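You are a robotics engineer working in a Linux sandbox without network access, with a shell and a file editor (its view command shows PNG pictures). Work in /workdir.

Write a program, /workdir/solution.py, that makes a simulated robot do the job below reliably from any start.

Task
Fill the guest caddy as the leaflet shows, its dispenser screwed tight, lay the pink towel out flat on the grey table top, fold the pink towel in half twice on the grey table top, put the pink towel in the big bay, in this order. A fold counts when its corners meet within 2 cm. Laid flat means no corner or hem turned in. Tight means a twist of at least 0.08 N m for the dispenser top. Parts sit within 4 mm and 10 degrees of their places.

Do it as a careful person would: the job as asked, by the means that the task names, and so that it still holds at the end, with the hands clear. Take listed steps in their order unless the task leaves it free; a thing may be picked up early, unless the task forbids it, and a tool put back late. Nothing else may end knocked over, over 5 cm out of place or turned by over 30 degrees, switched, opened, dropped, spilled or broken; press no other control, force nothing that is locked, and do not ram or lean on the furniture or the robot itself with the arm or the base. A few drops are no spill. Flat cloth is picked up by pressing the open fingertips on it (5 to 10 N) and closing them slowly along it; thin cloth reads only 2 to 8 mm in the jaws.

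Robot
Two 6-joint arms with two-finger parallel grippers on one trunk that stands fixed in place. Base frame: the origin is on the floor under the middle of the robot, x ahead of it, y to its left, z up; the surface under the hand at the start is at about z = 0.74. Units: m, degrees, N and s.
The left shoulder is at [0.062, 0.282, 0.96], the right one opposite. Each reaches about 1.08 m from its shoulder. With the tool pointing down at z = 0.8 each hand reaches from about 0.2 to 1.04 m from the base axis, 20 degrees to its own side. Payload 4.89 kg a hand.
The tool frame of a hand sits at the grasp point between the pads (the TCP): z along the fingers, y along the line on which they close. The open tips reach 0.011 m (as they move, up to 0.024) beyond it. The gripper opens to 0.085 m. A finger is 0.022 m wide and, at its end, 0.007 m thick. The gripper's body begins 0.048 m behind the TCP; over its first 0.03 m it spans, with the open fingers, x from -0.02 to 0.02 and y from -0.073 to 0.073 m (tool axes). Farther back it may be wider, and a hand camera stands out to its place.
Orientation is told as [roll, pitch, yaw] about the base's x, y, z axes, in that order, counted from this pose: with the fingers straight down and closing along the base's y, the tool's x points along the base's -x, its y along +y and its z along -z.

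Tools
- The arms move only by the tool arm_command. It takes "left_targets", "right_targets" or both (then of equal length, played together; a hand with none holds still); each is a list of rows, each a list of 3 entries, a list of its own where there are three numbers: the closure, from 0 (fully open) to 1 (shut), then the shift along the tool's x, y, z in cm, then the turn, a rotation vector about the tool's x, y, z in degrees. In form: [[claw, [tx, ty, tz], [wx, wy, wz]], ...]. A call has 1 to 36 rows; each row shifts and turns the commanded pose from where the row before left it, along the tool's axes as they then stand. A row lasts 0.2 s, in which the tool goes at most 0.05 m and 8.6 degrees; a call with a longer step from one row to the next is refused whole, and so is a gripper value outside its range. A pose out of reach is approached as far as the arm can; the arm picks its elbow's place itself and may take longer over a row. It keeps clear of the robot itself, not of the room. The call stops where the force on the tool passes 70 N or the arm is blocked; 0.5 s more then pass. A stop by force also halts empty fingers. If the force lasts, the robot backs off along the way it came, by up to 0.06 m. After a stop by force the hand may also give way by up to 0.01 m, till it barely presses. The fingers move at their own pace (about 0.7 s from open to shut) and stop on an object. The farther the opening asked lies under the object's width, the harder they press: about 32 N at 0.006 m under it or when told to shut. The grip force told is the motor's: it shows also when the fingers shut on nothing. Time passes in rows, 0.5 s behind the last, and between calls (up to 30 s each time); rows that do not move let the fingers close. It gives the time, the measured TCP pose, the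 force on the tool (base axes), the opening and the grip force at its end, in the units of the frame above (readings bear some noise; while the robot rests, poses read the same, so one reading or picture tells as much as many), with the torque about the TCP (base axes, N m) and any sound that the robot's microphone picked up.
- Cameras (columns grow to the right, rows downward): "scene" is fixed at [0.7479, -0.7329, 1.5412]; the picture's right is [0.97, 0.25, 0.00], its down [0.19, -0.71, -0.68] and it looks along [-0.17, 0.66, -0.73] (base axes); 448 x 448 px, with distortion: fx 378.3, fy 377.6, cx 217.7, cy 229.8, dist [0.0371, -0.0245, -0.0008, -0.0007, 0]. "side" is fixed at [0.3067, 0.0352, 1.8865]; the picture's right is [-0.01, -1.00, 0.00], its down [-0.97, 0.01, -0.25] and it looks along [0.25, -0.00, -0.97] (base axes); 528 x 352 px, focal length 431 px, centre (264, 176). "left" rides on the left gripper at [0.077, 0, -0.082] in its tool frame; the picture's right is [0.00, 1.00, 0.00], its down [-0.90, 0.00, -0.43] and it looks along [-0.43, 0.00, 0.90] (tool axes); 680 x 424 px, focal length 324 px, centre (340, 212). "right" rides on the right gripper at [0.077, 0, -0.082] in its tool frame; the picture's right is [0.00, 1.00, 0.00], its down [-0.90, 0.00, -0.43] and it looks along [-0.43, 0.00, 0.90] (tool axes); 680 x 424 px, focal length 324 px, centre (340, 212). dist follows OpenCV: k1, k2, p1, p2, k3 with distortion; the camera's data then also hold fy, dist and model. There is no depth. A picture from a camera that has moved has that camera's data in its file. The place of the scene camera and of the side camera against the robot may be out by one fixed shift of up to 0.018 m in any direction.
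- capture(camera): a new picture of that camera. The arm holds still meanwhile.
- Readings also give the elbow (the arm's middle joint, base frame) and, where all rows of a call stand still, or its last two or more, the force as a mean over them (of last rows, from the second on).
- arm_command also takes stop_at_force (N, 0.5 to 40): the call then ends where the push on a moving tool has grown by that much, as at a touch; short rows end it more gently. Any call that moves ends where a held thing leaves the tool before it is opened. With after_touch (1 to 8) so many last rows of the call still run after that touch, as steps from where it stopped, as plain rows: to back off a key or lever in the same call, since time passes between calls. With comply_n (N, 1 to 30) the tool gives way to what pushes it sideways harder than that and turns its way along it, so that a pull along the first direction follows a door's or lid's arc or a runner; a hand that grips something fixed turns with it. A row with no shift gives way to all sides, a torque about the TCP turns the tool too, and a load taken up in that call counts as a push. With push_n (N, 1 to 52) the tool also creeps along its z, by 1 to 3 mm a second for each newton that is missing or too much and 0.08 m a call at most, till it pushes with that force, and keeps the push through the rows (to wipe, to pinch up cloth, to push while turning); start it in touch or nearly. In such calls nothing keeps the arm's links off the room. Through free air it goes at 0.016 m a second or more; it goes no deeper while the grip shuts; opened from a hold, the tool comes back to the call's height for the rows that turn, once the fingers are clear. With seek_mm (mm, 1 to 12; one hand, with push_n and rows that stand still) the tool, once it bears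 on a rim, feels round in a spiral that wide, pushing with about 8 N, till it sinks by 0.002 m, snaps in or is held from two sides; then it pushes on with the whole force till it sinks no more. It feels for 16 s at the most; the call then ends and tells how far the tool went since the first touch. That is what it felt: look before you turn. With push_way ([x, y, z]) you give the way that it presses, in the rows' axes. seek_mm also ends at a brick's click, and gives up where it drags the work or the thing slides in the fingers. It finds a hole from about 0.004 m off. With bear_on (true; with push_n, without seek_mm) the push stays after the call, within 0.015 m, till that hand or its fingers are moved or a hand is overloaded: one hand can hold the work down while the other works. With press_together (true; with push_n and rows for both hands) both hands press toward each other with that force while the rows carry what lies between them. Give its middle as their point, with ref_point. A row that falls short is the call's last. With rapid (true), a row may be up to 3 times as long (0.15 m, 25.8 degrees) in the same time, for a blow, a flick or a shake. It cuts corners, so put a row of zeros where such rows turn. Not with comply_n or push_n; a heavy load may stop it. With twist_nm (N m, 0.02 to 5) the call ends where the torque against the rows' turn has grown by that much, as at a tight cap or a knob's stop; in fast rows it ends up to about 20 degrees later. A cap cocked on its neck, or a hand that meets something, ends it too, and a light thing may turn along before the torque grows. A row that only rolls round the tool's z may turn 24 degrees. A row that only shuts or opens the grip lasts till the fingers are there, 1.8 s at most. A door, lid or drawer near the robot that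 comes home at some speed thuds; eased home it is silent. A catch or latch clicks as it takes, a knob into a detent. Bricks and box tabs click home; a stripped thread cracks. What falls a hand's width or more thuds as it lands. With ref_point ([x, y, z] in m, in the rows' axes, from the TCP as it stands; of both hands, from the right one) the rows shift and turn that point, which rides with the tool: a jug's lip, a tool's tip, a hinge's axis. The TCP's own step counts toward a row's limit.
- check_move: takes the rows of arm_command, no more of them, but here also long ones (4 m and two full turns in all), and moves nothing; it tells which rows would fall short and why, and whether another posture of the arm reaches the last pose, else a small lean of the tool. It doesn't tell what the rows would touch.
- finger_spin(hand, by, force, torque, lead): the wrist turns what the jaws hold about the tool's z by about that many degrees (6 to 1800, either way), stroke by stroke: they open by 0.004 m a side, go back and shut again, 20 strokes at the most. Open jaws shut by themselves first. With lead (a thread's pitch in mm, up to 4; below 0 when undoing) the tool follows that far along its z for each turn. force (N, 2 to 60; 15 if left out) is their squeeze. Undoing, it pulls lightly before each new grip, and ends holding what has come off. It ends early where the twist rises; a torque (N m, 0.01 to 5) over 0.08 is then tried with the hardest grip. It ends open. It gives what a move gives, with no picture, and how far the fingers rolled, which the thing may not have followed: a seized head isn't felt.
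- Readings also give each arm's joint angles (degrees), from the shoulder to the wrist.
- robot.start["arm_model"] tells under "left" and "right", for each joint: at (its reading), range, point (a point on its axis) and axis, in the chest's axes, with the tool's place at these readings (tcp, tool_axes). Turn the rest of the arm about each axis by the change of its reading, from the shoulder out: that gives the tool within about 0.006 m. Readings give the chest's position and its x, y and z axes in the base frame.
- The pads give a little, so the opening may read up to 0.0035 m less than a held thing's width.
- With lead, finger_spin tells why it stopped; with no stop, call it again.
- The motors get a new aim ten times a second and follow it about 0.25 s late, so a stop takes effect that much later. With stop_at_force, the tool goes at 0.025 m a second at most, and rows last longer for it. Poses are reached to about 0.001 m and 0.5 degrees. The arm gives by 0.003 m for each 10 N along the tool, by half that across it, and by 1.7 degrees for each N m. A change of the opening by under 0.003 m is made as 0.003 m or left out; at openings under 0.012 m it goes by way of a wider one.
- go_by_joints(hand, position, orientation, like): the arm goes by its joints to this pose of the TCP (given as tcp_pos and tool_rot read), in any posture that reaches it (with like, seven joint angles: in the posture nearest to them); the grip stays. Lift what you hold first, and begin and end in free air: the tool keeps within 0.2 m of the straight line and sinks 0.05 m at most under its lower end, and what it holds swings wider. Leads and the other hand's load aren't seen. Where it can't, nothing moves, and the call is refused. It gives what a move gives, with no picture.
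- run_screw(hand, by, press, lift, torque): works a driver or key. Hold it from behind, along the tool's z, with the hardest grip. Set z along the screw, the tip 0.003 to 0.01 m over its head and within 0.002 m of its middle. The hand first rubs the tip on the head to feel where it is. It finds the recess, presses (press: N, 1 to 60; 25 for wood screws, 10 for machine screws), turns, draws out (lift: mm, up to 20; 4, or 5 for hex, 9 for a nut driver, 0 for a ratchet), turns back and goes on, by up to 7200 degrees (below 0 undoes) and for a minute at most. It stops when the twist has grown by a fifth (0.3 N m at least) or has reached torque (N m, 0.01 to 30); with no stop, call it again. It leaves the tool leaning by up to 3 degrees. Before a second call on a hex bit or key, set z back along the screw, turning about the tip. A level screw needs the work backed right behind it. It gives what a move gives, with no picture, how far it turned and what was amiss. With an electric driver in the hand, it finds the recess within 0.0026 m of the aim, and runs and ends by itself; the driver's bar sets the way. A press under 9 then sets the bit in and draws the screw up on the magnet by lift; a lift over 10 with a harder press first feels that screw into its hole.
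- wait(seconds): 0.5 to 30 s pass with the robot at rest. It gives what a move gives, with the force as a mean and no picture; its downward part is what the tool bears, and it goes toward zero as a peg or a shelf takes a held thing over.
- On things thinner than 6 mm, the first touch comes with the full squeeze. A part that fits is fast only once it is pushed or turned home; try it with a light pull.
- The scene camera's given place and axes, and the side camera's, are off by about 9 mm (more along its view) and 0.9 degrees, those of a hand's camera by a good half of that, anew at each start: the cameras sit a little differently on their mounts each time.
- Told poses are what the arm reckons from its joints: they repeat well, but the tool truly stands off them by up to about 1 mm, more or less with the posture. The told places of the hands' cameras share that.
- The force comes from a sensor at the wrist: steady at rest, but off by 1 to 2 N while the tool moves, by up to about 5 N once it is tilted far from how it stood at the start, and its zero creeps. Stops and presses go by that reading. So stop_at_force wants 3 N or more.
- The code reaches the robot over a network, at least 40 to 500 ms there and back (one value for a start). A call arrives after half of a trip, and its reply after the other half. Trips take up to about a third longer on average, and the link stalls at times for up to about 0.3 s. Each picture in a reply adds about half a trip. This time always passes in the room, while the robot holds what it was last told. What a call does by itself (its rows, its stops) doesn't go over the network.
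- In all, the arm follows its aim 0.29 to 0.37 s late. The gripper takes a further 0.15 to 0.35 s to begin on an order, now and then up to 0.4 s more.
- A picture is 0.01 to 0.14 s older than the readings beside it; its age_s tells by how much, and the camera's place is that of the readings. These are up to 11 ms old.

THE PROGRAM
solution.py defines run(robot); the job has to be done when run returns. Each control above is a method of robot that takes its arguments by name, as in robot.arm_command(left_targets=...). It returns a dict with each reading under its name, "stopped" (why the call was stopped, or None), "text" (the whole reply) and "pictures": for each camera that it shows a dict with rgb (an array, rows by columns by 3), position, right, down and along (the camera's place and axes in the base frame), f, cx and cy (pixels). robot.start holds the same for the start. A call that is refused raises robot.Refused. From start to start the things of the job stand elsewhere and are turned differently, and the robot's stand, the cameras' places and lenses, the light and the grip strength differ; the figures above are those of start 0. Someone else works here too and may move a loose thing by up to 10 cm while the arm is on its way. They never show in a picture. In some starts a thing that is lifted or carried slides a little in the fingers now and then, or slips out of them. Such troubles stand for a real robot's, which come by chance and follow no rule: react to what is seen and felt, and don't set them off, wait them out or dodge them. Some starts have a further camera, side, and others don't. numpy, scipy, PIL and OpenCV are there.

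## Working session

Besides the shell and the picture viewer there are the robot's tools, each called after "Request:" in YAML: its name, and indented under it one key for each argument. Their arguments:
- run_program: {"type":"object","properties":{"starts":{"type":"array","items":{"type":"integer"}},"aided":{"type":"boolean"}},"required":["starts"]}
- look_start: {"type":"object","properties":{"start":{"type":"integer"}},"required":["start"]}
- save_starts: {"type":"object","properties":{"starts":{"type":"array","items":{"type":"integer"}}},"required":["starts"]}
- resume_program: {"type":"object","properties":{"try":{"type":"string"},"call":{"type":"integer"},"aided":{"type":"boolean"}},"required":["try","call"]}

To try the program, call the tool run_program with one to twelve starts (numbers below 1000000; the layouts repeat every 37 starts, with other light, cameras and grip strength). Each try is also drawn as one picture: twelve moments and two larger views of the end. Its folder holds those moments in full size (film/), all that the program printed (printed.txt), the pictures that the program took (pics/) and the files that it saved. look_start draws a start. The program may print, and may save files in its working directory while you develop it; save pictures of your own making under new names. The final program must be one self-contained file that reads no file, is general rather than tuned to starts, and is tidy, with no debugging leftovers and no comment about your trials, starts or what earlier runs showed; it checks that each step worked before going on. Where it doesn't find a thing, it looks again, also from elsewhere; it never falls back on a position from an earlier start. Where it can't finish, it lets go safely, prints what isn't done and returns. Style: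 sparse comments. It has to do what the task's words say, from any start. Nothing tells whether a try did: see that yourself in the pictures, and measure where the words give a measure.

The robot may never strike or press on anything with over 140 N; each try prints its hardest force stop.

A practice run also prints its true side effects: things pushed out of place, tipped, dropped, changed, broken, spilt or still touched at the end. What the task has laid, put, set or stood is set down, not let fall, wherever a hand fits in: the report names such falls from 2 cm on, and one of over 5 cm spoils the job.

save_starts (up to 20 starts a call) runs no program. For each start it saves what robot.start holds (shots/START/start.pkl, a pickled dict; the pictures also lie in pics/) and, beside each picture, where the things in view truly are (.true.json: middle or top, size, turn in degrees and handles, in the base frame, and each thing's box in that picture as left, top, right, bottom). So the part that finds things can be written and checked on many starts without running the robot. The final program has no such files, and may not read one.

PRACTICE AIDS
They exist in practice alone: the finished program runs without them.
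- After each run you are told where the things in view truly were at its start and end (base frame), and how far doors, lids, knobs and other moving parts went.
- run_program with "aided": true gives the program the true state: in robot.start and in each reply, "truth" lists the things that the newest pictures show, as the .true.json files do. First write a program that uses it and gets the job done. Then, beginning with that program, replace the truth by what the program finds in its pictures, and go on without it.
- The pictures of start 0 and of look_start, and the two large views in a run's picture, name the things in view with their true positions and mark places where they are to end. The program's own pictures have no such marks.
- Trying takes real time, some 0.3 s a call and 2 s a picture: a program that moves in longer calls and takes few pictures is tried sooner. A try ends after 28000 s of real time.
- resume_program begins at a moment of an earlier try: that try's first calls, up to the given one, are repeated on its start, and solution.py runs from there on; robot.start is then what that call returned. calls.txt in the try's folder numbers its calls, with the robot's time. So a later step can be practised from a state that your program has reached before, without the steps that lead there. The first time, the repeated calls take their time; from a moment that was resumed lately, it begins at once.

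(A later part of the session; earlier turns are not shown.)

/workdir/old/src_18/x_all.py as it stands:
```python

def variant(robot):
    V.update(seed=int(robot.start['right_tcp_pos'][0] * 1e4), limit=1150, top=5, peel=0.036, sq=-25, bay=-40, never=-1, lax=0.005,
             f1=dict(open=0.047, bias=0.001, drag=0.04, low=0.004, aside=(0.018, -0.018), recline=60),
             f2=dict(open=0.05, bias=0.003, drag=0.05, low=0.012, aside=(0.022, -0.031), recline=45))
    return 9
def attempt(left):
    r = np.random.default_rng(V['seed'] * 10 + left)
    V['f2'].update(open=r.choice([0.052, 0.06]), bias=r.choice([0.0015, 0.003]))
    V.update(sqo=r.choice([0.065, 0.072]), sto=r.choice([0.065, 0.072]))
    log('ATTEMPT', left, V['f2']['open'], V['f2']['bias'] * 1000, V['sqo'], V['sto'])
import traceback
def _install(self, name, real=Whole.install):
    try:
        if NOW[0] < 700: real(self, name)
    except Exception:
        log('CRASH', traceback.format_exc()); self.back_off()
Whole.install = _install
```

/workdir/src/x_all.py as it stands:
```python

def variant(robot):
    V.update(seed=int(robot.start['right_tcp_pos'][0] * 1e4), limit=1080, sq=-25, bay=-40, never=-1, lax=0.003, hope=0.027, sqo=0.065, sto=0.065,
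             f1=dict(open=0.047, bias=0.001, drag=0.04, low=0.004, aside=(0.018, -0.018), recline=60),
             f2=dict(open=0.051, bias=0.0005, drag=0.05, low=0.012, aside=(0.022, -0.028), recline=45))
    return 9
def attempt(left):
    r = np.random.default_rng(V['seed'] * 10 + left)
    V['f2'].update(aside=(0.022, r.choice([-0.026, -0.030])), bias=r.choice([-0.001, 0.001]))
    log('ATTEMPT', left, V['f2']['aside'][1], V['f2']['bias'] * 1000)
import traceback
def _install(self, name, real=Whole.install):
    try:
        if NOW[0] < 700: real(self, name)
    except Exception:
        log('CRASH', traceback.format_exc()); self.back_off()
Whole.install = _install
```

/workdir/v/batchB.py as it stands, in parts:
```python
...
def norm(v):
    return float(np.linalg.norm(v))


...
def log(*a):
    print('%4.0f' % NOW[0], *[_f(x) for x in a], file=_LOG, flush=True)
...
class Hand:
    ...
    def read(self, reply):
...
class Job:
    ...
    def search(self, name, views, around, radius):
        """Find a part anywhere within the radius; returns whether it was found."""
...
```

View /workdir/v/a.png

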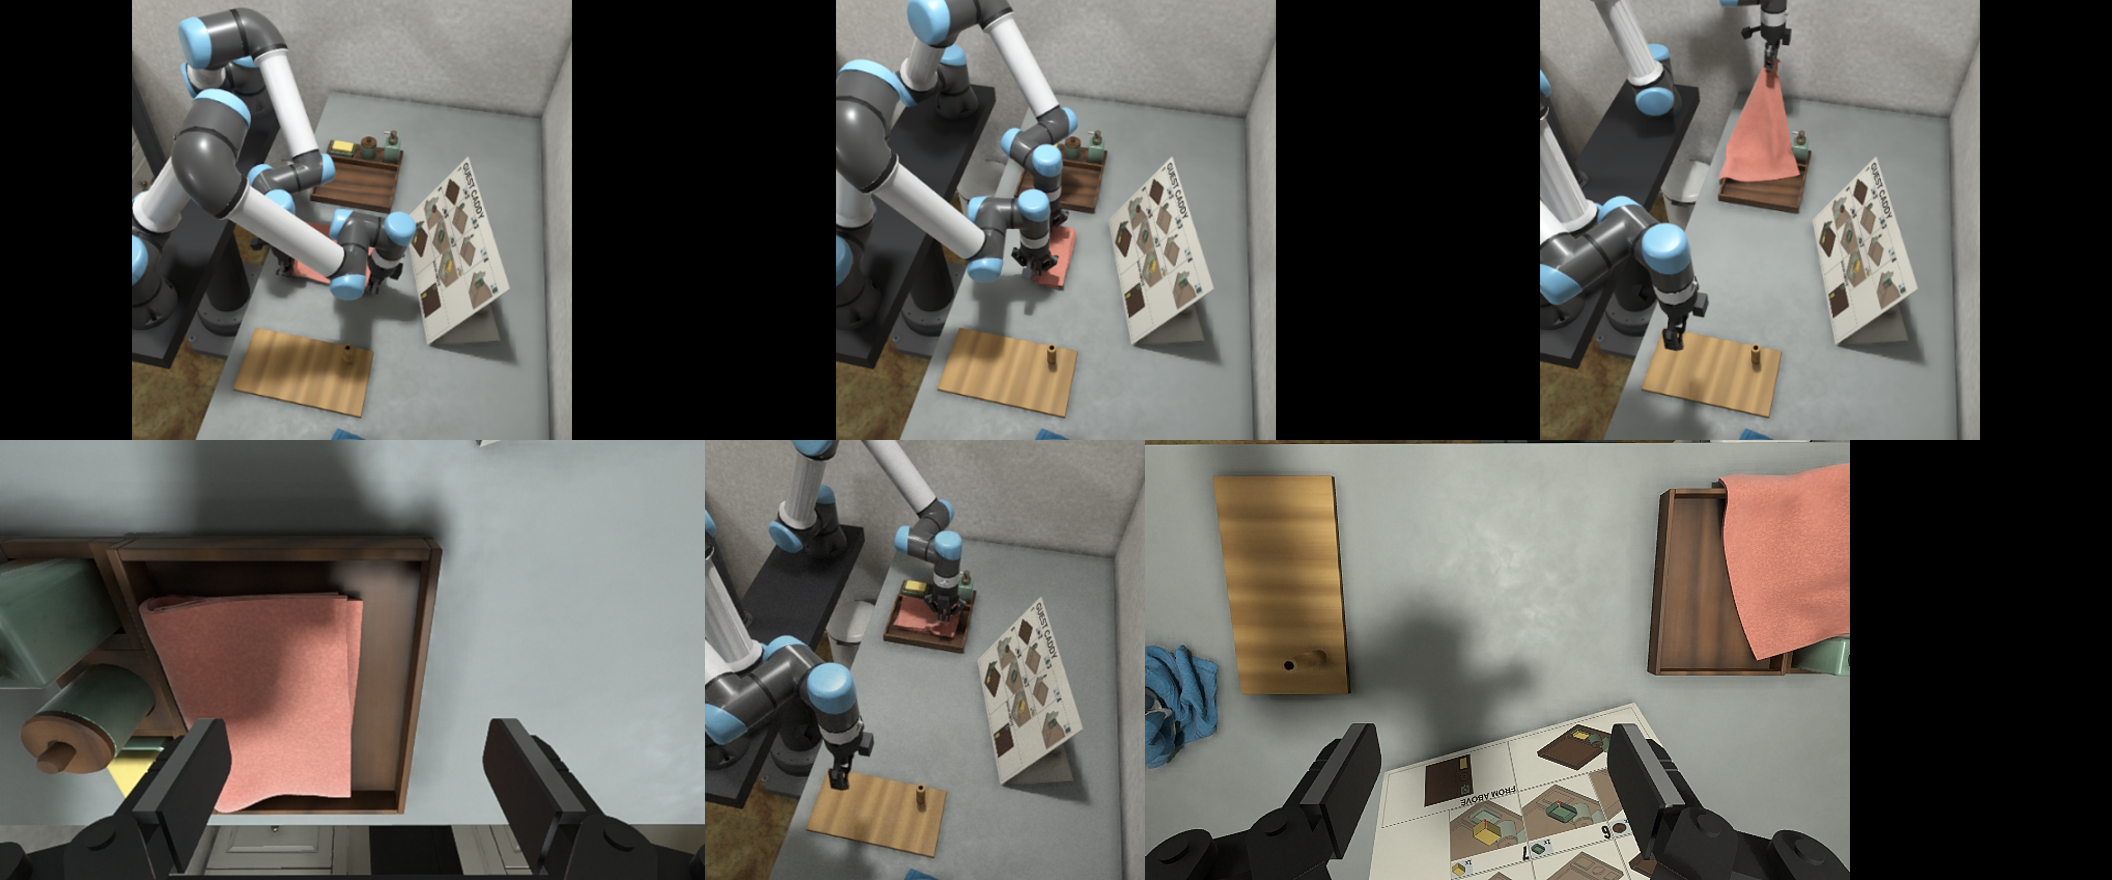

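```bash
cd /workdir && cat tools/tq6.py && python tools/tq6.py 037 034 028 | cut -c1-200
```

```text
import sys,glob,numpy as np
sys.path.insert(0,'/workdir/tools')
from tq5 import *
rows=[]
for run in sys.argv[1:]:
  for d in sorted(glob.glob(f'/workdir/runs/{run}_start*')):
    for a in allstages(d):
        if 't22' not in a['pair'][0] and 't11' not in a['pair'][0] or 'after' not in a or 'l' not in a['at']: continue
        fl,nl,nr,fr=order(a['flat']); I=[nl,nr,fr,fl]; B=a['before'][I]; H=a['peek'][0][I]; P=a['peek'][1][I]; A=a['after'][I]
        bay='r-40' in a['pair'][0] or A[:,2].min()>6
        def rel(X,b=False):
            X=X-X[1]
            return (np.c_[-X[:,1],X[:,0]] if b else X[:,:2])[[0,2,3]]
        mx=lambda X:np.linalg.norm((X[:,None]-X[None])[...,:2],axis=2).max()
        f=lambda v:' '.join('%3d'%x for x in v)
        p=a['at']['l']
        print('%s %-2s %4s %s %-13s gap %4.1f %4.1f c %4.1f %4.1f in %3d d %3d| B %s y %s m%2d| H %s | P %s | A %s y %s m%2d'%(run,d.split('start')[1],a['t'],'BAY' if bay else 'sq ',a['pair'][0],a['gap']['l'],a['gap']['r'],*a['carry'][2:4],B[1,1]-p[1],B[1,0]-p[0],f(rel(B)[:,0]),f(rel(B)[:,1]),mx(B),f((H[1,2]-H[:,2])[[0,2,3]]),f(rel(P,bay)[:,0]),f(rel(A,bay)[:,0]),f(rel(A,bay)[:,1]),mx(A)))
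037 12  702 sq  -88/-0/t22/r-25 gap 14.7 11.5 c 12.5 10.9 in  22 d  89| B -37   4  -5 y  10   2   4 m41| H -39  -1 -12 | P -45   6   6 | A -43   6   9 y  23   2   0 m56
037 12  934 sq  -90/-0/t22/r-25 gap 19.2 17.9 c 12.8 14.1 in  16 d  95| B -48 -10  -7 y  15   9  10 m50| H -46  -7 -11 | P -64   4   7 | A -61   4   6 y  16   8  11 m67
037 14  710 sq  -89/-0/t22/r-25 gap 17.2 14.4 c 13.6 13.6 in  17 d  83| B -20   6  -2 y   8   1   8 m26| H   2   0 -10 | P -10   4   4 | A -10   4   1 y   4   2   8 m14
037 14  766 BAY 89/-12/t22/r-40 gap 13.6 13.6 c 11.2 12.5 in  17 d  79| B -10   4   1 y   4   2   8 m14| H  22  -6 -16 | P   6  13  18 | A   5  14  12 y   7   0   3 m14
037 14 1077 sq  -87/-0/t22/r-25 gap 14.0 17.6 c  9.7 12.5 in  17 d  92| B -24   4 -19 y   4  -3  11 m28| H   5   2 -24 | P   1   7  -8 | A   0   6 -16 y  -7  -4  10 m26
037 15  658 sq  -90/-12/t22/r-25 gap  9.9 12.0 c  9.3 11.7 in  18 d  86| B -18   4  -6 y   8  -4  10 m25| H   8   0 -19 | P  -4   4  -7 | A  -5   3  -9 y   1  -2  11 m17
037 15  706 sq  -94/-12/t22/r-25 gap 11.7 13.2 c 10.5 12.0 in  13 d  82| B  -5   3  -9 y   1  -2  11 m17| H  23  -1 -21 | P   6   5  -9 | A   6   4  -9 y  -2   1  10 m19
037 15  753 sq  -88/-12/t22/r-25 gap 13.2 14.1 c 12.9 12.0 in  20 d  74| B   6   4  -9 y  -2   1  10 m19| H  30   5  -9 | P  11   6  -2 | A  12   5  -5 y  -8   1  12 m26
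037 15  994 sq  -90/-12/t22/r-25 gap 16.8 13.5 c  9.6 12.3 in  22 d  86| B -17   5  -8 y   0  -1   6 m22| H   5  -1 -22 | P  -5   6  -7 | A  -5   5 -13 y   5   0  10 m20
037 15 1038 sq  -93/-12/t22/r-25 gap 16.8 14.1 c 15.6 12.3 in  14 d  82| B  -5   5 -13 y   5   0  10 m20| H   1   1 -20 | P  -4   7  -7 | A  -5   6  -9 y   4   0  11 m18
037 15 1082 sq  -94/-12/t22/r-25 gap 14.1 14.7 c 12.9 12.3 in  12 d  79| B  -5   6  -9 y   4   0  11 m18| H   2   1 -19 | P  -6   6  -7 | A  -6   5  -9 y   2   2  13 m17
037 15 1131 BAY 87/-12/t22/r-40 gap 12.0 14.1 c 11.1 11.7 in  12 d  81| B  -6   5  -9 y   2   2  13 m17| H  29   2 -21 | P  16  10  15 | A  16  10   4 y  -7   3   9 m20
037 20  649 sq  -88/-0/t22/r-25 gap 11.3 12.5 c 10.1 10.1 in  18 d  86| B -24  13  -2 y  10  -3   9 m39| H  -9   9 -11 | P -26  23   9 | A -26  25  11 y   8  -7   4 m53
037 20  697 sq  -85/-0/t22/r-25 gap 11.7 12.1 c 10.1  9.7 in  25 d  74| B -26  25  11 y   8  -7   4 m53| H   3  22   1 | P  -7  29  14 | A  -6  28  12 y   1 -13   0 m36
037 20  746 sq  -92/-0/t22/r-25 gap 12.5 12.9 c 12.5 10.9 in  20 d  68| B  -6  28  12 y   1 -13   0 m36| H   7  20  -3 | P  -1  27  12 | A  -1  25  10 y  -1 -12  -1 m28
037 20 1124 sq  -89/-0/t22/r-25 gap 11.3  9.0 c 10.1  9.0 in  14 d  89| B -16   4 -12 y   5  -2  13 m21| H   7  -6 -24 | P  -3   7  -9 | A  -3   6 -12 y   1  -9   7 m24
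037 20 1172 sq  -90/-0/t22/r-25 gap 19.1 11.3 c 16.4  9.7 in  19 d  80| B  -3   6 -12 y   1  -9   7 m24| H  -1   5 -11 | P  -7  13   6 | A  -6  14   2 y   6 -14  -1 m28
037 20 1218 sq  -89/-0/t22/r-25 gap 18.3 11.3 c 13.3 10.1 in  26 d  69| B  -6  14   2 y   6 -14  -1 m28| H  -4  10  -5 | P  -9  18   6 | A  -7  17  -1 y   6 -17   1 m33
037 24  656 sq  -93/-0/t22/r-25 gap 17.2 12.8 c 10.4 11.2 in  21 d  90| B -21   4 -16 y  -3  -2  -3 m25| H   4  -2 -26 | P  -6   2 -14 | A  -6   2 -18 y -12   0   3 m20
037 24  702 sq  -97/-0/t22/r-25 gap 13.3 12.8 c 12.1 11.6 in  12 d  84| B  -6   2 -18 y -12   0   3 m20| H   3  -1 -24 | P  -1   9  -9 | A  -2   6 -12 y -12   2   3 m18
037 24  746 sq  -89/-0/t22/r-25 gap 14.5 15.1 c 13.6 13.3 in  21 d  77| B  -2   6 -12 y -12   2   3 m18| H  29   2 -20 | P  15   9  -6 | A  14   8  -8 y -24   2   6 m37
037 28  646 BAY 92/-24/t22/r-40 gap 13.7 10.8 c 11.2  9.5 in  28 d  82| B -31   5  -2 y   3  -1   4 m36| H   0  -6 -20 | P -20   8   7 | A -21  10  10 y  16  -2   4 m35
037 28  907 sq  -89/-0/t22/r-25 gap 12.8 12.8 c 11.2 11.5 in  14 d  83| B -18 -10  -5 y   7   7   8 m19| H -15  -9 -11 | P -25   0   6 | A -24  -1   2 y  16   5   7 m28
037 28  947 sq  -90/-0/t22/r-25 gap 11.2 12.8 c 10.1 12.1 in  14 d  82| B -24  -1   2 y  16   5   7 m28| H   1  -5  -6 | P  -8   2   6 | A  -7   2   3 y   1   3   6 m11
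037 28  993 BAY 88/-24/t22/r-40 gap 13.1 13.1 c 11.2 12.1 in  23 d  73| B  -7   2   3 y   1   3   6 m11| H  23  -7  -8 | P  17   4  14 | A  16   4   9 y  -6   5   7 m17
037 30  636 BAY 88/-12/t22/r-40 gap 12.7 12.7 c 10.8 11.3 in  24 d  84| B -18   6  -5 y   2  -7   0 m25| H -14  -2 -20 | P -25   6   4 | A -27   6   3 y  10 -12  -9 m39
037 36  605 sq  -93/-0/t22/r-25 gap 10.8 12.9 c  9.9 12.3 in  12 d  82| B -13   8  -3 y   8   3   9 m21| H   7   0 -23 | P  -6   6  -9 | A  -6   4 -12 y   4   8  16 m20
037 36  650 sq  -92/-0/t22/r-25 gap 15.3 14.7 c 14.1 12.9 in   6 d  81| B  -6   4 -12 y   4   8  16 m20| H   1   5 -12 | P  -6  10   1 | A  -4  10  -4 y   4   6  11 m14
037 36  696 sq  -91/-0/t22/r-25 gap 12.9 13.5 c 11.1 12.0 in  13 d  77| B  -4  10  -4 y   4   6  11 m14| H  23   0 -17 | P  11   6  -6 | A  10   5  -9 y  -9   7  13 m29
037 36  950 sq  -90/-0/t22/r-25 gap  9.9 12.0 c  9.3 10.8 in  20 d  88| B -22   5  -6 y   9  -3   6 m29| H   0  -2 -16 | P -11   4  -2 | A -11   3  -9 y   0   2   7 m14
037 36  999 BAY 88/-12/t22/r-40 gap 14.7 12.3 c  9.6 11.1 in  19 d  83| B -11   3  -9 y   0   2   7 m14| H  17  -7 -27 | P  -6   9   0 | A  -6  10   0 y   2   1   7 m16
037 5   656 sq  -90/-0/t22/r-25 gap 18.7 13.3 c 12.5 12.7 in  20 d  89| B -18   4 -11 y   4   0   5 m22| H -17  -1 -22 | P -28   5  -9 | A -26   4 -12 y  14   3   9 m31
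037 5   699 sq  -91/-0/t22/r-25 gap 18.5 12.7 c 12.7 12.5 in  15 d  88| B -26   4 -12 y  14   3   9 m31| H -28   1 -18 | P -41   7  -6 | A -38   6  -8 y  21   1   8 m48
037 5   926 sq  -92/-0/t22/r-25 gap 19.2 13.5 c 17.2 11.2 in  17 d  88| B -19   5 -10 y   5  -2   5 m25| H -21   0 -21 | P -28   8  -6 | A -28   8  -7 y  16  -3   7 m40
037 5   968 sq  -97/-0/t22/r-25 gap 12.0 12.5 c 10.9 11.7 in   8 d  88| B -28   8  -7 y  16  -3   7 m40| H   3   1 -18 | P  -4   8  -5 | A  -4   7 -11 y   5  -1   8 m20
037 5  1012 sq  -95/-0/t22/r-25 gap 10.9 14.0 c  9.9 12.7 in  11 d  82| B  -4   7 -11 y   5  -1   8 m20| H  11  -7 -29 | P   0   6  -7 | A   0   5 -12 y   0   8  16 m20
037 5  1330 sq  -89/-12/t22/r-25 gap 12.7 15.1 c 10.9 11.2 in  28 d  87| B -16   5 -12 y   2  -2  -4 m21| H   7  -2 -21 | P  -3   6  -8 | A  -3   4 -10 y   0  -2  -1 m14
037 5  1377 BAY 85/-12/t22/r-40 gap 15.6 11.2 c 14.0  9.6 in  19 d  79| B  -3   4 -10 y   0  -2  -1 m14| H   0   0 -22 | P  -6  10   0 | A  -6  11   3 y   9 -11  -8 m26
037 7   912 sq  -88/-0/t22/r-25 gap 12.8 13.1 c 12.5 11.5 in  17 d  94| B -37   4 -13 y  10  -2  11 m42| H -12   0 -21 | P -20   6  -4 | A -20   6  -6 y  13   0  17 m29
037 7   963 sq  -97/-0/t22/r-25 gap 10.4 12.0 c  9.6 10.4 in  -2 d  88| B -20   6  -6 y  13   0  17 m29| H  -1   5 -14 | P  -9  16   6 | A  -9  16   6 y   1  -5  11 m25
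037 7  1006 sq  -96/-0/t22/r-25 gap 12.5 14.7 c 11.5 12.5 in   4 d  75| B  -9  16   6 y   1  -5  11 m25| H  22  19   0 | P  13  24  10 | A  13  23   7 y  -8  -3  13 m23
037 9   642 sq  -88/-0/t22/r-25 gap 15.0 12.3 c 11.5 10.9 in  19 d  83| B -22   5  -5 y   7   0   5 m27| H  -6  -4 -15 | P -16   6   3 | A -16   5  -1 y   6   1   7 m21
037 9   684 sq  -90/-0/t22/r-25 gap 10.9 11.2 c  9.5 10.9 in  18 d  78| B -16   5  -1 y   6   1   7 m21| H  -1  -4 -18 | P  -8   5   0 | A  -9   5  -8 y   5   3   9 m14
037 9   729 BAY 90/-24/t22/r-40 gap 12.9 12.9 c 11.5 11.5 in  19 d  80| B  -9   5  -8 y   5   3   9 m14| H  28  -3 -24 | P  14   5  -8 | A  14   6  -7 y  -4   2  11 m25
037 9  1039 sq  -88/-0/t22/r-25 gap 11.9 10.1 c 11.5  8.8 in  26 d  78| B -16  10   3 y   3  -4   1 m26| H  -4   5  -7 | P -13   8   4 | A -13   7   0 y   4  -7  -2 m22
037 9  1079 sq  -91/-0/t22/r-25 gap 14.3  9.1 c  9.1  8.8 in  22 d  80| B -13   7   0 y   4  -7  -2 m22| H  12  -2 -11 | P  -1   5   4 | A  -1   5  -7 y  -4  -4   0 m12
037 9  1124 BAY 90/-24/t22/r-40 gap 15.0 12.9 c 13.3  9.5 in  30 d  77| B  -1   5  -7 y  -4  -4   0 m12| H   4  -1 -19 | P  -8   7   5 | A  -9   8   7 y   3  -5  -2 m18
034 1   725 sq  -92/-0/t22/r-25 gap 11.2 14.0 c 10.4 12.8 in  16 d  80| B  -9   6 -14 y   6   0   8 m21| H  15  -1 -21 | P   0   9  -5 | A   0   9  -4 y   5   2   8 m14
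034 1   774 BAY 91/-12/t22/r-40 gap 12.4 13.6 c 10.4 12.4 in  19 d  74| B   0   9  -4 y   5   2   8 m14| H  20  -8 -28 | P   4  11   6 | A   4  12   2 y   7   3   7 m12
034 1  1050 sq  -88/-0/t22/r-25 gap 16.8 13.6 c 13.6 12.4 in  15 d  77| B -23   7  -1 y  13   3  10 m31| H   0  -1 -10 | P -11   5   4 | A -11   5   2 y   7   4   8 m16
034 1  1100 BAY 90/-12/t22/r-40 gap 15.2 15.2 c 10.0 12.8 in  16 d  72| B -11   5   2 y   7   4   8 m16| H   8 -15 -26 | P  -1   6  10 | A  -1   8   7 y  11   7  12 m13
034 12  947 sq  -92/-0/t22/r-25 gap 14.7 14.1 c 12.8 12.2 in  14 d  85| B -26  -7 -15 y  11   3   8 m28| H -11 -17 -25 | P -21 -11  -7 | A -14 -19 -21 y   6   8   9 m22
034 12 1001 sq  -79/-0/t22/r-25 gap 19.2 17.9 c 17.6 16.0 in  27 d  77| B -14 -19 -21 y   6   8   9 m22| H  -1 -21 -26 | P  -6 -15 -13 | A  -6 -15 -19 y   3  11  13 m23
034 13  637 sq  -90/-0/t22/r-25 gap 15.2 14.5 c 14.7 12.4 in  19 d  77| B -16   5  -5 y   9  -7   7 m26| H  20   0 -16 | P  10   5  -6 | A  10   4  -9 y  -4  -5   8 m22
034 13  689 BAY 83/-12/t22/r-40 gap 13.1 14.0 c 11.5 12.4 in  14 d  67| B  10   4  -9 y  -4  -5   8 m22| H  36  -3 -23 | P  40  10   5 | A  39  12  -5 y -21  -6   9 m53
034 17  965 sq  -93/-12/t22/r-25 gap 19.9 12.8 c 12.8 10.7 in  23 d  78| B -10   6 -13 y   2 -12   2 m23| H  12 -10 -31 | P  -1   1  -9 | A  -1   3 -13 y  -5 -15  -3 m20
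034 17 1016 BAY 88/-12/t22/r-40 gap 16.8 14.5 c 14.5 11.5 in  24 d  74| B  -1   3 -13 y  -5 -15  -3 m20| H   4  -1 -25 | P -14   9   0 | A -16   8  -4 y   6 -18  -9 m33
034 17 1262 sq  -90/-12/t22/r-25 gap 16.8 12.8 c 10.7 11.5 in  22 d  85| B -20   6  -6 y   4  -2   6 m26| H  -1  -7 -24 | P  -8   2  -6 | A  -8   1 -10 y  -4   4  11 m15
034 17 1314 BAY 87/-12/t22/r-40 gap 14.5 12.8 c 13.2 11.1 in  13 d  75| B  -8   1 -10 y  -4   4  11 m15| H  34  -4 -22 | P  22   4   1 | A  22   5  -5 y -13   4   7 m33
034 2   601 sq  -89/-12/t22/r-25 gap 14.1  9.2 c  9.7  8.8 in  24 d  86| B -13   4 -11 y   2  -6   3 m18| H   5  -7 -20 | P -11   3  -5 | A -11   3  -7 y  -1 -11  -1 m17
034 2   650 BAY 90/-12/t22/r-40 gap 11.7 11.7 c  8.8  9.2 in  21 d  82| B -11   3  -7 y  -1 -11  -1 m17| H  12 -14 -32 | P  -4   4  -3 | A  -5   4  -3 y   2 -14  -5 m18
034 6   668 BAY 89/-12/t22/r-40 gap 16.4 13.6 c 11.6 12.0 in  21 d  80| B -17   5  -9 y   1  -2   6 m22| H   3  -7 -32 | P  -4   2  -7 | A  -7   6  -1 y   0  -2   4 m13
028 0   535 sq  -89/-0/t22/r0 gap 14.9 10.8 c 12.7 10.1 in  18 d  83| B -12   7 -13 y   7   0   8 m21| H -11   2 -21 | P -19   9  -6 | A -19   8  -8 y  10  -7   0 m31
028 0   576 sq  -85/-0/t22/r0 gap 18.0 14.9 c 10.8 12.7 in  23 d  81| B -19   8  -8 y  10  -7   0 m31| H  -2   0 -23 | P -10   5 -12 | A -10   5 -12 y   6  -6   6 m20
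028 0   616 BAY 88/-12/t22/r-45 gap 14.4 13.9 c 13.9 12.0 in  15 d  79| B -10   5 -12 y   6  -6   6 m20| H   9   0 -22 | P  19   9  -3 | A  18   9  -2 y  -8  -5   3 m22
028 14  674 sq  -92/-0/t22/r-25 gap 17.6 13.6 c  9.9 12.7 in  16 d  89| B -15   6  -8 y   9  -4   6 m24| H   7  -1 -18 | P   1   4  -5 | A   0   3 -11 y  -2  -3   7 m17
028 14  722 BAY 88/-12/t22/r-45 gap 17.6 16.0 c 16.0 13.2 in  17 d  80| B   0   3 -11 y  -2  -3   7 m17| H   4  -2 -19 | P  -4  10   4 | A  -4  11   6 y   4  -6  -1 m18
028 15  588 sq  -92/-0/t22/r0 gap  9.9 13.2 c  9.3 11.1 in  14 d  91| B -17   6 -12 y  11  -5   8 m28| H   7   2 -22 | P  -2   8  -8 | A  -2   8  -8 y   2  -5   5 m18
028 15  628 sq  -93/-0/t22/r0 gap 13.2 12.0 c 12.0 11.1 in  17 d  78| B  -2   8  -8 y   2  -5   5 m18| H  35   8 -12 | P  27  17   2 | A  27  17   1 y -11  -5   1 m29
028 15  668 BAY 90/-12/t22/r-32 gap 14.4 14.4 c 13.2 10.8 in  29 d  56| B  27  17   1 y -11  -5   1 m29| H  39   7 -16 | P  31  17   8 | A  31  18   7 y -12  -5   1 m33
028 17  733 BAY 87/-12/t22/r-45 gap 17.6 12.8 c 12.4 10.7 in  21 d  87| B -14   5 -15 y  -9   1   1 m21| H   8 -11 -39 | P   7  14   0 | A   7  14  -5 y -12  -3  -3 m19
028 21  617 sq  -90/-0/t22/r-25 gap 18.9 16.3 c 10.8 14.5 in  19 d  85| B -12   4 -13 y   4  -1   5 m18| H   3  -9 -29 | P  -5   3  -6 | A  -5   4  -9 y  -1   6  13 m15
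028 21  662 BAY 93/-12/t22/r-45 gap 17.9 15.2 c 15.6 12.9 in  16 d  76| B  -5   4  -9 y  -1   6  13 m15| H   3   2 -16 | P  -2  13  20 | A  -3  12  12 y   5   2   5 m15
028 5   580 sq  -92/-0/t22/r0 gap 11.2 14.0 c 10.4 12.5 in  11 d  88| B  -9   6 -23 y   0  -7  10 m33| H  26  -1 -36 | P  19   3 -26 | A  18   3 -25 y -19  -5  10 m51
```

```bash
cd /workdir && python - <<'E'
import glob,re
import numpy as np
R={'first':[], 'later':[], 'bay':[]}
for d in sorted(glob.glob('runs/03[47]_start*')):
    first=True
    for l in open(d+'/log.txt'):
        if 'ATTEMPT' in l: first=True
        m=re.search(r'APART (\w+) ([\d.]+) .*TRUE adj (\d+) max (\d+)',l)
        if m:
            k='bay' if m[1]=='bay' else 'first' if first else 'later'
            first=False
            R[k].append((round(float(m[2]),1),int(m[3]),int(m[4])))
for k in ('later','bay'): print(k,' '.join('%.1f:%d/%d'%r for r in sorted(R[k])))
print('diag')
D=[]
for d in sorted(glob.glob('runs/0[23][0-9]_start*')):
    try: L=open(d+'/log.txt').read().split('\n')
    except: continue
    for i,l in enumerate(L[:-1]):
        m=re.search(r'(diagonal|edge length) ([\d.]+)',l)
        if m and 'Tp' in L[i+1]:
            c=np.array(eval(L[i+1].split()[2])); top=np.argsort(-c[:,2])[:2]
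            kind='D' if abs(top[0]-top[1])==2 else 'L' if np.linalg.norm(c[top[0]]-c[top[1]])>0.34 else 'S'
            D.append((m[1][0],kind,round(float(m[2])*1000)))
for a in 'de':
  for k in 'DLS':
    v=sorted(x[2] for x in D if x[:2]==(a,k))
    print(a,k,len(v),v if len(v)<25 else (v[:12],np.percentile(v,[25,50,75]),v[-12:]))
E
sed -n 1,80p src/e_room.py
```

```text
later 9.6:14/17 10.6:11/11 11.9:13/13 12.6:20/20 13.0:12/14 14.0:13/14 14.9:13/16 15.1:14/14 15.9:14/14 15.9:14/14 18.1:15/15 18.5:18/18 18.6:15/15 18.8:18/18 19.9:18/18 21.0:18/20 21.0:19/19 21.1:20/20 21.8:19/19 21.8:20/20 22.2:19/26 22.4:20/20 23.0:17/22 23.1:21/21 24.4:22/22 24.7:26/26 25.0:14/23 25.7:19/23 25.8:24/24 26.6:29/29 27.4:24/29 27.8:26/26 28.2:23/23 28.7:28/28 28.8:20/28 29.0:21/23 30.0:29/29 32.8:30/32 35.1:25/33 37.0:31/37 37.1:37/37 40.6:32/41 51.6:37/53
bay 7.8:15/18 8.2:11/14 11.6:9/13 11.8:14/14 12.3:12/12 12.9:12/16 15.3:17/17 17.8:20/20 18.0:17/19 25.7:19/26 32.0:33/36 32.9:34/34 34.3:20/34 39.5:36/40 55.1:26/26 55.1:53/53
diag
d D 182 ([348, 360, 377, 384, 393, 408, 411, 413, 414, 422, 422, 422], array([454.  , 460.5 , 474.75]), [481, 481, 481, 482, 482, 483, 483, 483, 483, 484, 484, 487])
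d L 10 [335, 357, 358, 378, 394, 395, 401, 408, 411, 420]
d S 0 []
e D 10 [350, 361, 388, 389, 389, 393, 401, 428, 443, 478]
e L 138 ([316, 317, 318, 318, 322, 325, 328, 329, 331, 331, 332, 332], array([344.25, 349.  , 353.75]), [383, 383, 383, 384, 385, 385, 385, 385, 388, 389, 393, 439])
e S 164 ([222, 282, 288, 293, 296, 297, 297, 298, 298, 298, 299, 299], array([307., 316., 318.]), [323, 323, 323, 324, 324, 326, 327, 331, 331, 336, 340, 342])


@functools.lru_cache(64)
def gripper_cloud(gap):
    """Points on the outside of a gripper with its camera and wrist, in tool axes."""
    tip, y = tip_reach(gap), gap / 2
    heights = vec(0, 6, 13, 21, 29, 37, 44, 51, 60) / 1000
    outer = y + np.interp(heights, [0, 0.018, 0.037, 0.048], [0.0075, 0.011, 0.02, 0.033])
    points = [(x * (1 + 6 * h), s * b, tip - h) for h, o in zip(heights, outer) for b in (y, (y + o) / 2, o)
              for x in (-0.011, 0, 0.011) for s in (-1, 1)]
    points += [(x, b, -0.048) for x in (-0.02, 0, 0.02) for b in np.linspace(-y - 0.03, y + 0.03, 9)]
    points += [(x, b, z) for x in (-0.02, 0.02) for b in (-0.07, 0.07) for z in (-0.062, -0.08)]
    points += [(x, b, z) for x in (0.055, 0.08, 0.105) for b in (-0.025, 0, 0.025) for z in (-0.068, -0.105)]
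    return np.vstack([points] + [ring(r, z, n=14) for r, z in ((0.04, -0.078), (0.045, -0.12), (0.05, -0.17), (0.06, -0.24))])


def throat(gap):
    """Points where the links of the fingers come inward, in tool axes."""
    return np.array([(x, s * (gap / 2 - 0.004), tip_reach(gap) - h) for x in (-0.011, 0, 0.011) for s in (-1, 1) for h in (0.041, 0.05)])


class Room:
    """What is known to stand on the table."""

    def __init__(self):
        self.caddy = self.board = self.leaflet = None
        self.parts = {}
        self.cells = lattice((0.1, -1.0), (1.1, 0.6), 0.005)
        self.cloth = np.zeros(self.cells.shape[:2], np.float32)

    def map_cloth(self, views):
        self.cloth[:] = 0
        for colour, top in (('pink', 0.04), ('blue', 0.11)):
            mask = np.uint8(colour_map(views, colour, self.cells, TABLE + 0.012) > 0.45)
            inside = cv2.distanceTransform(mask, cv2.DIST_L2, 3) * 0.005
            self.cloth = np.maximum(self.cloth, np.minimum(top, inside * (0.4 + 8 * top)))

    def solids(self, skip=None):
        fixed = [(WALLS, self.caddy), (BOARD, self.board), (POST, self.board), (EASEL, self.leaflet)]
        return [s for s in fixed if s[1]] + [(SHAPES[n], p) for n, p in self.parts.items() if n != skip]

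    def near(self, name, p):
        """The things close to p that may hide the part there."""
        return [(s, q) for s, q in self.solids(name) if s not in (EASEL, BOARD) and s.distance(q.inverse()(p[None])) < 0.029]

    def clearance(self, points, skip=None):
        """The least distance of the points from anything; cloth counts as soft."""
        heap = sample(self.cloth, ((points[:, :2] - self.cells[0, 0]) / 0.005)[:, ::-1])
        soft = np.where(heap > 0.003, 0.006 + 0.25 * (points[:, 2] - TABLE - heap), 1)
        soft = np.maximum(soft, points[:, 2] - TABLE - heap)
        return min(points[:, 2].min() - TABLE, soft.min(), self.leeway(points, skip))

    def leeway(self, points, skip=None):
        """The least distance of the points from the solid things on the table."""
        return min([0.03] + [shape.distance(pose.inverse()(points)) for shape, pose in self.solids(skip)])

    def goal(self, name):
        """Where a part belongs."""
        if name in WELL_X:
            return self.caddy @ Pose([WELL_X[name], WELL_Y, FLOOR])
        under, height = SEATS[name]
        yaw = self.parts[under].yaw if name == 'soap' else self.caddy.yaw + SPOUT_BEARING
        return Pose(at(self.parts[under].p, TABLE + FLOOR + height), rz(yaw))

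    def in_bay(self, name):
        p = self.caddy.inverse()(self.parts[name](0, 0, MIDDLE[name]))
        return abs(p[0]) < 0.125 and abs(p[1] - BAY_Y) < 0.09


SEATS = {'pump': ('bottle', 0.085), 'lid': ('jar', 0.0526), 'soap': ('holder', 0.0045)}
# Set on with its spout this way, the pump points to the caddy's near side once it is tight.
SPOUT_BEARING = 173
SAME_AFTER = {'bottle': 90, 'pump': 45, 'jar': 30, 'lid': 30, 'holder': 180, 'soap': 180}
# Where the jaws may close: middle, bearings of the closing line, width, how far the tips may pass the middle, cost.
ROUND, SQUARE, ACROSS, ALONG = range(0, 360, 15), range(0, 360, 90), (90, 270), (0, 180)
GRIPS = {
    'bottle': [((0, 0, 0.058), SQUARE, 0.05, (0.016, 0.008), 0), ((0, 0, 0.042), SQUARE, 0.05, (0.013,), 0.1),
               ((0, 0, 0.0865), ROUND, 0.0238, (0.004,), 2)],
    'pump': [((0, 0, 0.0083), ROUND, 0.0318, (0.009, 0.005), 0), ((0, 0, 0.037), ROUND, 0.0192, (0.005,), 2.5)],
    'jar': [((0, 0, 0.04), ROUND, 0.054, (0.012, 0), 0)],
```

```bash
cd /workdir && cp -r src old/src_19 && cat tools/dev.py && cat tools/t_chk2.py | head -30 && cat tools/mock.py && cat tools/build.sh
```

```text
import sys; sys.path.insert(0,'/workdir/tools')
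from data import *; from mont import montage; import time
import glob as _g, os; os.chdir('/workdir')
for _file in sorted(_g.glob("/workdir/src/[a-w]_*.py")): exec(compile(open(_file).read(),_file,"exec"))
def mkviews(V,mounts=None):
    mounts=mounts or {s:{'fix':Pose([0,0,0]),'known':False} for s in('left','right')}
    out=[]
    for p in V:
        if 'tool' not in p: continue
        v=View(p,mounts[p['cam']],Pose(p['tool'][0],p['tool'][1]),p['tool'][2]); v.raw=p; v.tag=p['tag']; v.cam=p['cam']; out.append(v)
    return out,mounts
def draw(v,items,s=2,centre=None,r=90,matches=False):
    im=bgr(v.raw).copy(); im[v.clear==0]=im[v.clear==0]//2+np.uint8([60,0,0])
    im=cv2.resize(im,None,fx=s,fy=s,interpolation=cv2.INTER_CUBIC)
    for sh,po in items:
        P,uv,n,k=sh.edges(v,po)
        for u,kk in zip(uv,k): cv2.circle(im,tuple(((u+0.5)*s*8-4).astype(int)),8,(0,0,255) if kk==2 else (255,0,0),-1,cv2.LINE_AA,3)
    if centre is not None:
        u=(v.project(centre)+.5)*s; im=cv2.getRectSubPix(im,(2*r*s,2*r*s),(float(u[0]),float(u[1])))
    return im
def fitdims(make,d0,cases,reaches=(3,2,2),free=None):
    """cases: list of (pose, views); make(d)->Shape; estimates dims with poses fixed"""
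    d=np.array(d0,float)
    for reach in reaches:
        sh=make(d); Js=[];rs=[];ws=[]
        alts=[make(d+0.0002*e) for e in np.eye(len(d))]
        for po,views in cases:
            for v in views:
                m=match_edges(sh,po,v,reach)
                if not m: continue
                P,uv,n,k=sh.edges(v,po); J=[]
                for a in alts:
                    P2,uv2,n2,k2=a.edges(v,po)
                    if len(P2)==0: J.append(np.zeros(len(P))); continue
                    D=np.linalg.norm(P[:,None]-P2[None],axis=2)+(k[:,None]!=k2[None])*1+(n@n2.T<0.95)*1; j=D.argmin(1)
                    J.append(np.clip(((uv2[j]-uv)*(n+n2[j])/2).sum(1)*(D.min(1)<sh.spacing),-1,1))
                Js.append(np.array(J).T); rs.append(m[4]); ws.append(m[3])
        J=np.vstack(Js); r=np.concatenate(rs); w0=np.concatenate(ws); dx=np.zeros(len(d))
        for _ in range(6):
            w=w0/(1+((r-J@dx)/(0.4*reach))**2)**2
            dx=np.linalg.solve(J.T@(J*w[:,None])+0.05*np.eye(len(d)),J.T@(w*r))
        d=d+dx*0.0002
    return d
def cal7(s,tags=None):
    MM=pickle.load(open('/workdir/v/mounts7.pkl','rb'))[s]
    M={k:{'fix':Pose(m[0],m[1]),'known':True,'grey':m[2]} for k,m in MM.items()}
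    raw=load(f'007_start{s}'); T=alltruth(raw)
    return mkviews([p for p in raw if tags is None or p['tag'] in tags],M)[0],T
NAMES={'bottle':'square dispenser bottle','jar':'round guest jar','lid':'wooden jar lid','holder':'oblong soap holder','soap':'yellow guest soap','pump':'dispenser top','board':'guest set board'}

def views8(run):
    out=[]; M={}
    for p in load(run):
        m={'fix':Pose(p['fix'][0],p['fix'][1]),'known':True}
        if p['fix'][2] is not None: m['grey']=p['fix'][2]
        M[p['cam']]=M.get(p['cam']) or m
        if norm(p['fix'][0])>0 and norm(M[p['cam']]['fix'].p)==0: M[p['cam']]['fix']=m['fix']
        out.append(p)
    return mkviews(out,M)[0]
def room_of(v):
    r=Room(); P={k:Pose(*q) for k,q in v.raw['parts'].items()}
    r.caddy,r.board,r.leaflet=(P.pop(k,None) for k in('caddy','board','leaflet')); r.parts=P; return r
exec(open('/workdir/tools/dev.py').read())
np.set_printoptions(suppress=True,precision=1,linewidth=170)
log=lambda *a: None
rng=np.random.default_rng(0)
for s in map(int,sys.argv[1:]):
    VV=views8(f'008_start{s}'); L=open(f'runs/008_start{s}/log.txt').read().split('\n'); out=[]; ups=[]
    for line in L:
        w=line.split()
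        if len(w)<2: continue
        if w[1]=='pic': pic=int(w[2]); v=VV[pic]; room=room_of(v); continue
        if w[1:3]==['in','hand'] and v.cam=='right':
            others=[(SHAPES[k],p) for k,p in room.parts.items() if norm(p.p-room.caddy.p)<0.25]
            def sc(c):
                pose=fit(CADDY,c,[v],(8,6,4,2),(0.004,0.004,0.003,0.7,0.7,1),others); return support(CADDY,pose,[v],others)
            out.append('%s %.2f/%s'%(w[3][0],sc(room.caddy),','.join('%.2f'%sc(room.caddy+d*heading(rng.uniform(0,360))) for d in (0.02,0.04,0.08))))
        if w[1:3]==['refit','pump'] and room.parts['pump'].tilt<30 and norm(room.parts['pump'].p-room.goal('pump').p)<0.02 and 'dispenser top' in v.raw['truth']:
            old=room.parts['pump']; others=room.near('pump',old(0,0,0.012)); sh=SHAPES['pump']; t=v.raw['truth']['dispenser top']
            t0=time.time()
            fits=[fit(sh,Pose(old.p,old.R@rz(a)),[v],(7,5,4,3,2),(0.003,0.003,0.002,3,3,10),others) for a in range(0,360,45)]
            ss=[support(sh,q,[v],others) for q in fits]; q=fits[int(np.argmax(ss))]
            ups.append('%d: %.2f/%.2f e%.1f z%.1f'%(pic,max(ss),sorted(ss)[3],norm(q((sh.low+sh.high)/2)-t['centre'])*1000,(q.p-room.goal('pump').p)[2]*1000))
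    print(s,' | '.join(out)); print('   ',' | '.join(ups))
exec(open('/workdir/tools/dev.py').read()); exec(open('/workdir/src/x_all.py').read())
from tr import truth
class Mock:
    class Refused(Exception): pass
    def __init__(self,s):
        self.start=pickle.load(open(f'shots/{s}/start.pkl','rb')); self.H={k:Hand(k,self.start) for k in('left','right')}; self.t=0; self.polys=[]; self.n=0
    def reply(self):
        r=dict(self.start); r.update(stopped=None,time_s=self.t,text='')
        for k,h in self.H.items():
            e=Rotation.from_matrix(h.R@DOWN).as_euler('xyz',degrees=True)
            r[k+'_tcp_pos']=h.p.tolist(); r[k+'_tool_rot']=e.tolist(); r[k+'_finger_gap']=max(0.008,0.0852*(1-h.claw))
        return r
    def arm_command(self,left_targets=None,right_targets=None,**o):
        self.n+=1; n=len(left_targets or right_targets); assert 1<=n<=36; self.t+=0.2*n+0.9; bad=set()
        for i in range(n):
            if 'after_touch' in o and i<n-1 and norm(self.H['left'].p-self.H['right'].p)>self.lengths[0]: continue
            for k,rows in(('left',left_targets),('right',right_targets)):
                if not rows: continue
                c,t,w=rows[i]; h=self.H[k]; assert norm(t)<=(15 if 'rapid' in o else 5) and norm(w)<=8.6 and 0<=c<=1
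                h.p=h.p+h.R@vec(*t)/100; h.R=h.R@rot(w); h.claw=c
                if not h.reaches(h.pose): bad.add((k,'reach',tuple(h.p.round(2).tolist()),round(yaw_of(h.R))))
                if h.pose(0,0,tip_reach(0.0852*(1-c)))[2]<TABLE+0.002: bad.add((k,'table'))
                cl=h.pose(gripper_cloud(max(0.008,0.0852*(1-c))))
                for nm,(sh,po) in zip(('walls','board','post','easel')+tuple(room.parts),room.solids()):
                    d=sh.distance(po.inverse()(cl))
                    if self.n>8 and d<0.003 and not(nm=='board' and d>-0.01): bad.add((k,nm,round(float(d),3)))
            for z in(0,-0.12,-0.24):
                d=norm(self.H['left'].pose(0,0,z)-self.H['right'].pose(0,0,z))
                if d<0.14: bad.add(('close',round(d,2)))
        if 'after_touch' in o: self.lengths.pop(0)
        if bad: print('  call',self.n,sorted(bad,key=str)[:3],len(bad))
        return self.reply()
    def poly(self):
        import traceback
        names=[f.name for f in traceback.extract_stack()]
        for n in names[::-1]:
            if n in self.polys:
                p=self.polys[n]; return p.pop(0) if len(p)>1 else p[0]
    def capture(self,camera):
        if camera=='scene': return {}
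        h=self.H[camera]; im=np.full((424,680,3),150,np.uint8); cam=h.pose@CAMERA
        q=(np.array([at(p,CLOTH) for p in self.poly()])-cam.p)@cam.R; uv=q[:,:2]/q[:,2:]*323.7+[339.5,211.5]
        cv2.fillPoly(im,[(uv*8).astype(np.int32)],(235,150,130),cv2.LINE_AA,3)
        return {'pictures':{camera:dict(rgb=im,f=323.7,cx=340,cy=212)}}
def keep(*a): pass
def keep_start(*a): pass
Job.track_caddy=lambda *a: True
import io,contextlib,traceback
def log(*a):
    if a[0] in('pair','APART','FAILED','release','ATTEMPT'): print('   ',*[_f(x) for x in a])
for s,f in eval(sys.argv[1]):
    r=Mock(s); J=Whole(r); T=truth(s); room=J.room; k=f
    variant(r); V['lax']=1; TRIES=2
    room.caddy=Pose(at(T['guest caddy']['centre'],.74)); t=T['guest set board']; room.board=Pose(at(t['centre'],.74),rz(wrap(t['yaw']+90,180)))
    t=T['caddy leaflet']; room.leaflet=Pose(at(t['centre'],.74),rz(t['yaw']+90))@Pose([-.0965,0,0])
    for h in(J.left,J.right): h.mount['known']=True; h.table_y=room.caddy.p[1]-0.28
    J.ease_caddy(); J.make_room(); room.parts.update({n:room.goal(n) for n in WELL_X}); room.parts.update({n:room.goal(n)@Pose([0,0,0],rz(180)) for n in SEATS}); print('start',s,J.centre.round(3),round(J.near,3),round(J.far,3),np.round(J.free_band(),3)); c=J.centre; st=min(J.far-0.035,c[0]+0.15); P=lambda *a:[c[:2]+p for p in a]
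    flat=P((0.135,0.206),(-0.135,0.206),(-0.135,-0.206),(0.135,-0.206)); g=c[0]+0.135-min(J.far-0.05,c[0]+0.115); strip=P((0.135-g,0.206),(-g,0.2),(-g,-0.2),(0.135-g,-0.206))
    r.polys=dict(spread=[P((0.1,0.1),(0.1,-0.02),(-0.05,-0.1),(-0.1,0),(0,0.1)),P((0.135,0.206),(-0.05,0.2),(-0.135,0.1),(-0.135,-0.206),(0.135,-0.206)) if f%2 else P((-0.135,0.206),(0.05,0.2),(0.135,0.1),(0.135,-0.206),(-0.135,-0.206)),flat],
      trail=[P((0,-0.06),(0.08,0.02),(0.05,0.4),(-0.05,0.4),(-0.08,0.02))],
      take_flap=[[(st-0.07,c[1]-0.08),(st-0.25,c[1]-0.23),(st-0.25,c[1]+0.23),(st-0.07,c[1]+0.08),(st-0.13,c[1])]],
      halve=[[p+(0,0.03) for p in P((0.135,0.105),(-0.135,0.105),(-0.135,-0.105),(0.135,-0.105))],[p+(min(J.far-0.025,max(c[0]+0.11,0.57))-0.11-c[0],0.03) for p in P((0.073,0.108),(-0.073,0.108),(-0.073,-0.108),(0.073,-0.108))]],stow=[P((0.135,0.5),(0,0.5),(0,0.3),(0.135,0.3))])
    fx=min(J.far-0.03,max(c[0]+0.15,0.66))-0.11-c[0]
    r.polys['behold']=[[p+(0,0.04) for p in P((0.141,0.108),(-0.141,0.108),(-0.141,-0.108),(0.141,-0.108))],[p+(fx,0.04) for p in P((0.076,0.108),(-0.076,0.108),(-0.076,-0.108),(0.076,-0.108))]]
    r.polys['behold']*=1; r.polys['views']=r.polys['trim']=r.polys['behold'][1:]; r.polys['put_in']=[room.caddy(frame(0.11,0.075,y=BAY_Y))]
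    Outline.right_flap_on_top=lambda s,m: f%3==0
    r.lengths=[0.46,0.35,0.35,0.35,0.35]
    if len(sys.argv)>2: r.polys['spread']=[flat]
    if os.environ.get('ASM'):
        J.turned=0; J.sight=lambda n:None; print(J.screw()); print(J.seat(J.left,'pump',J.left.pose+(0,0,-0.06))); print(J.seat(J.left,'lid',J.left.pose+(0,0,-0.02))); continue
    try: J.put_away()
    except Failed as e: print('  FAILED',e,[f.name for f in traceback.extract_tb(e.__traceback__)])
    print('  time',r.t,'calls',r.n,len(r.polys))
#!/bin/sh
cd /workdir
if [ "$1" = final ]; then cat src/a_base.py src/[b-w]_*.py | grep -v '  #D$' > solution.py; else cat src/[a-w]_*.py $@ > solution.py; fi
python -m pyflakes solution.py 2>/dev/null | grep -v "multiple\|imported but" | head; python -m py_compile solution.py
```

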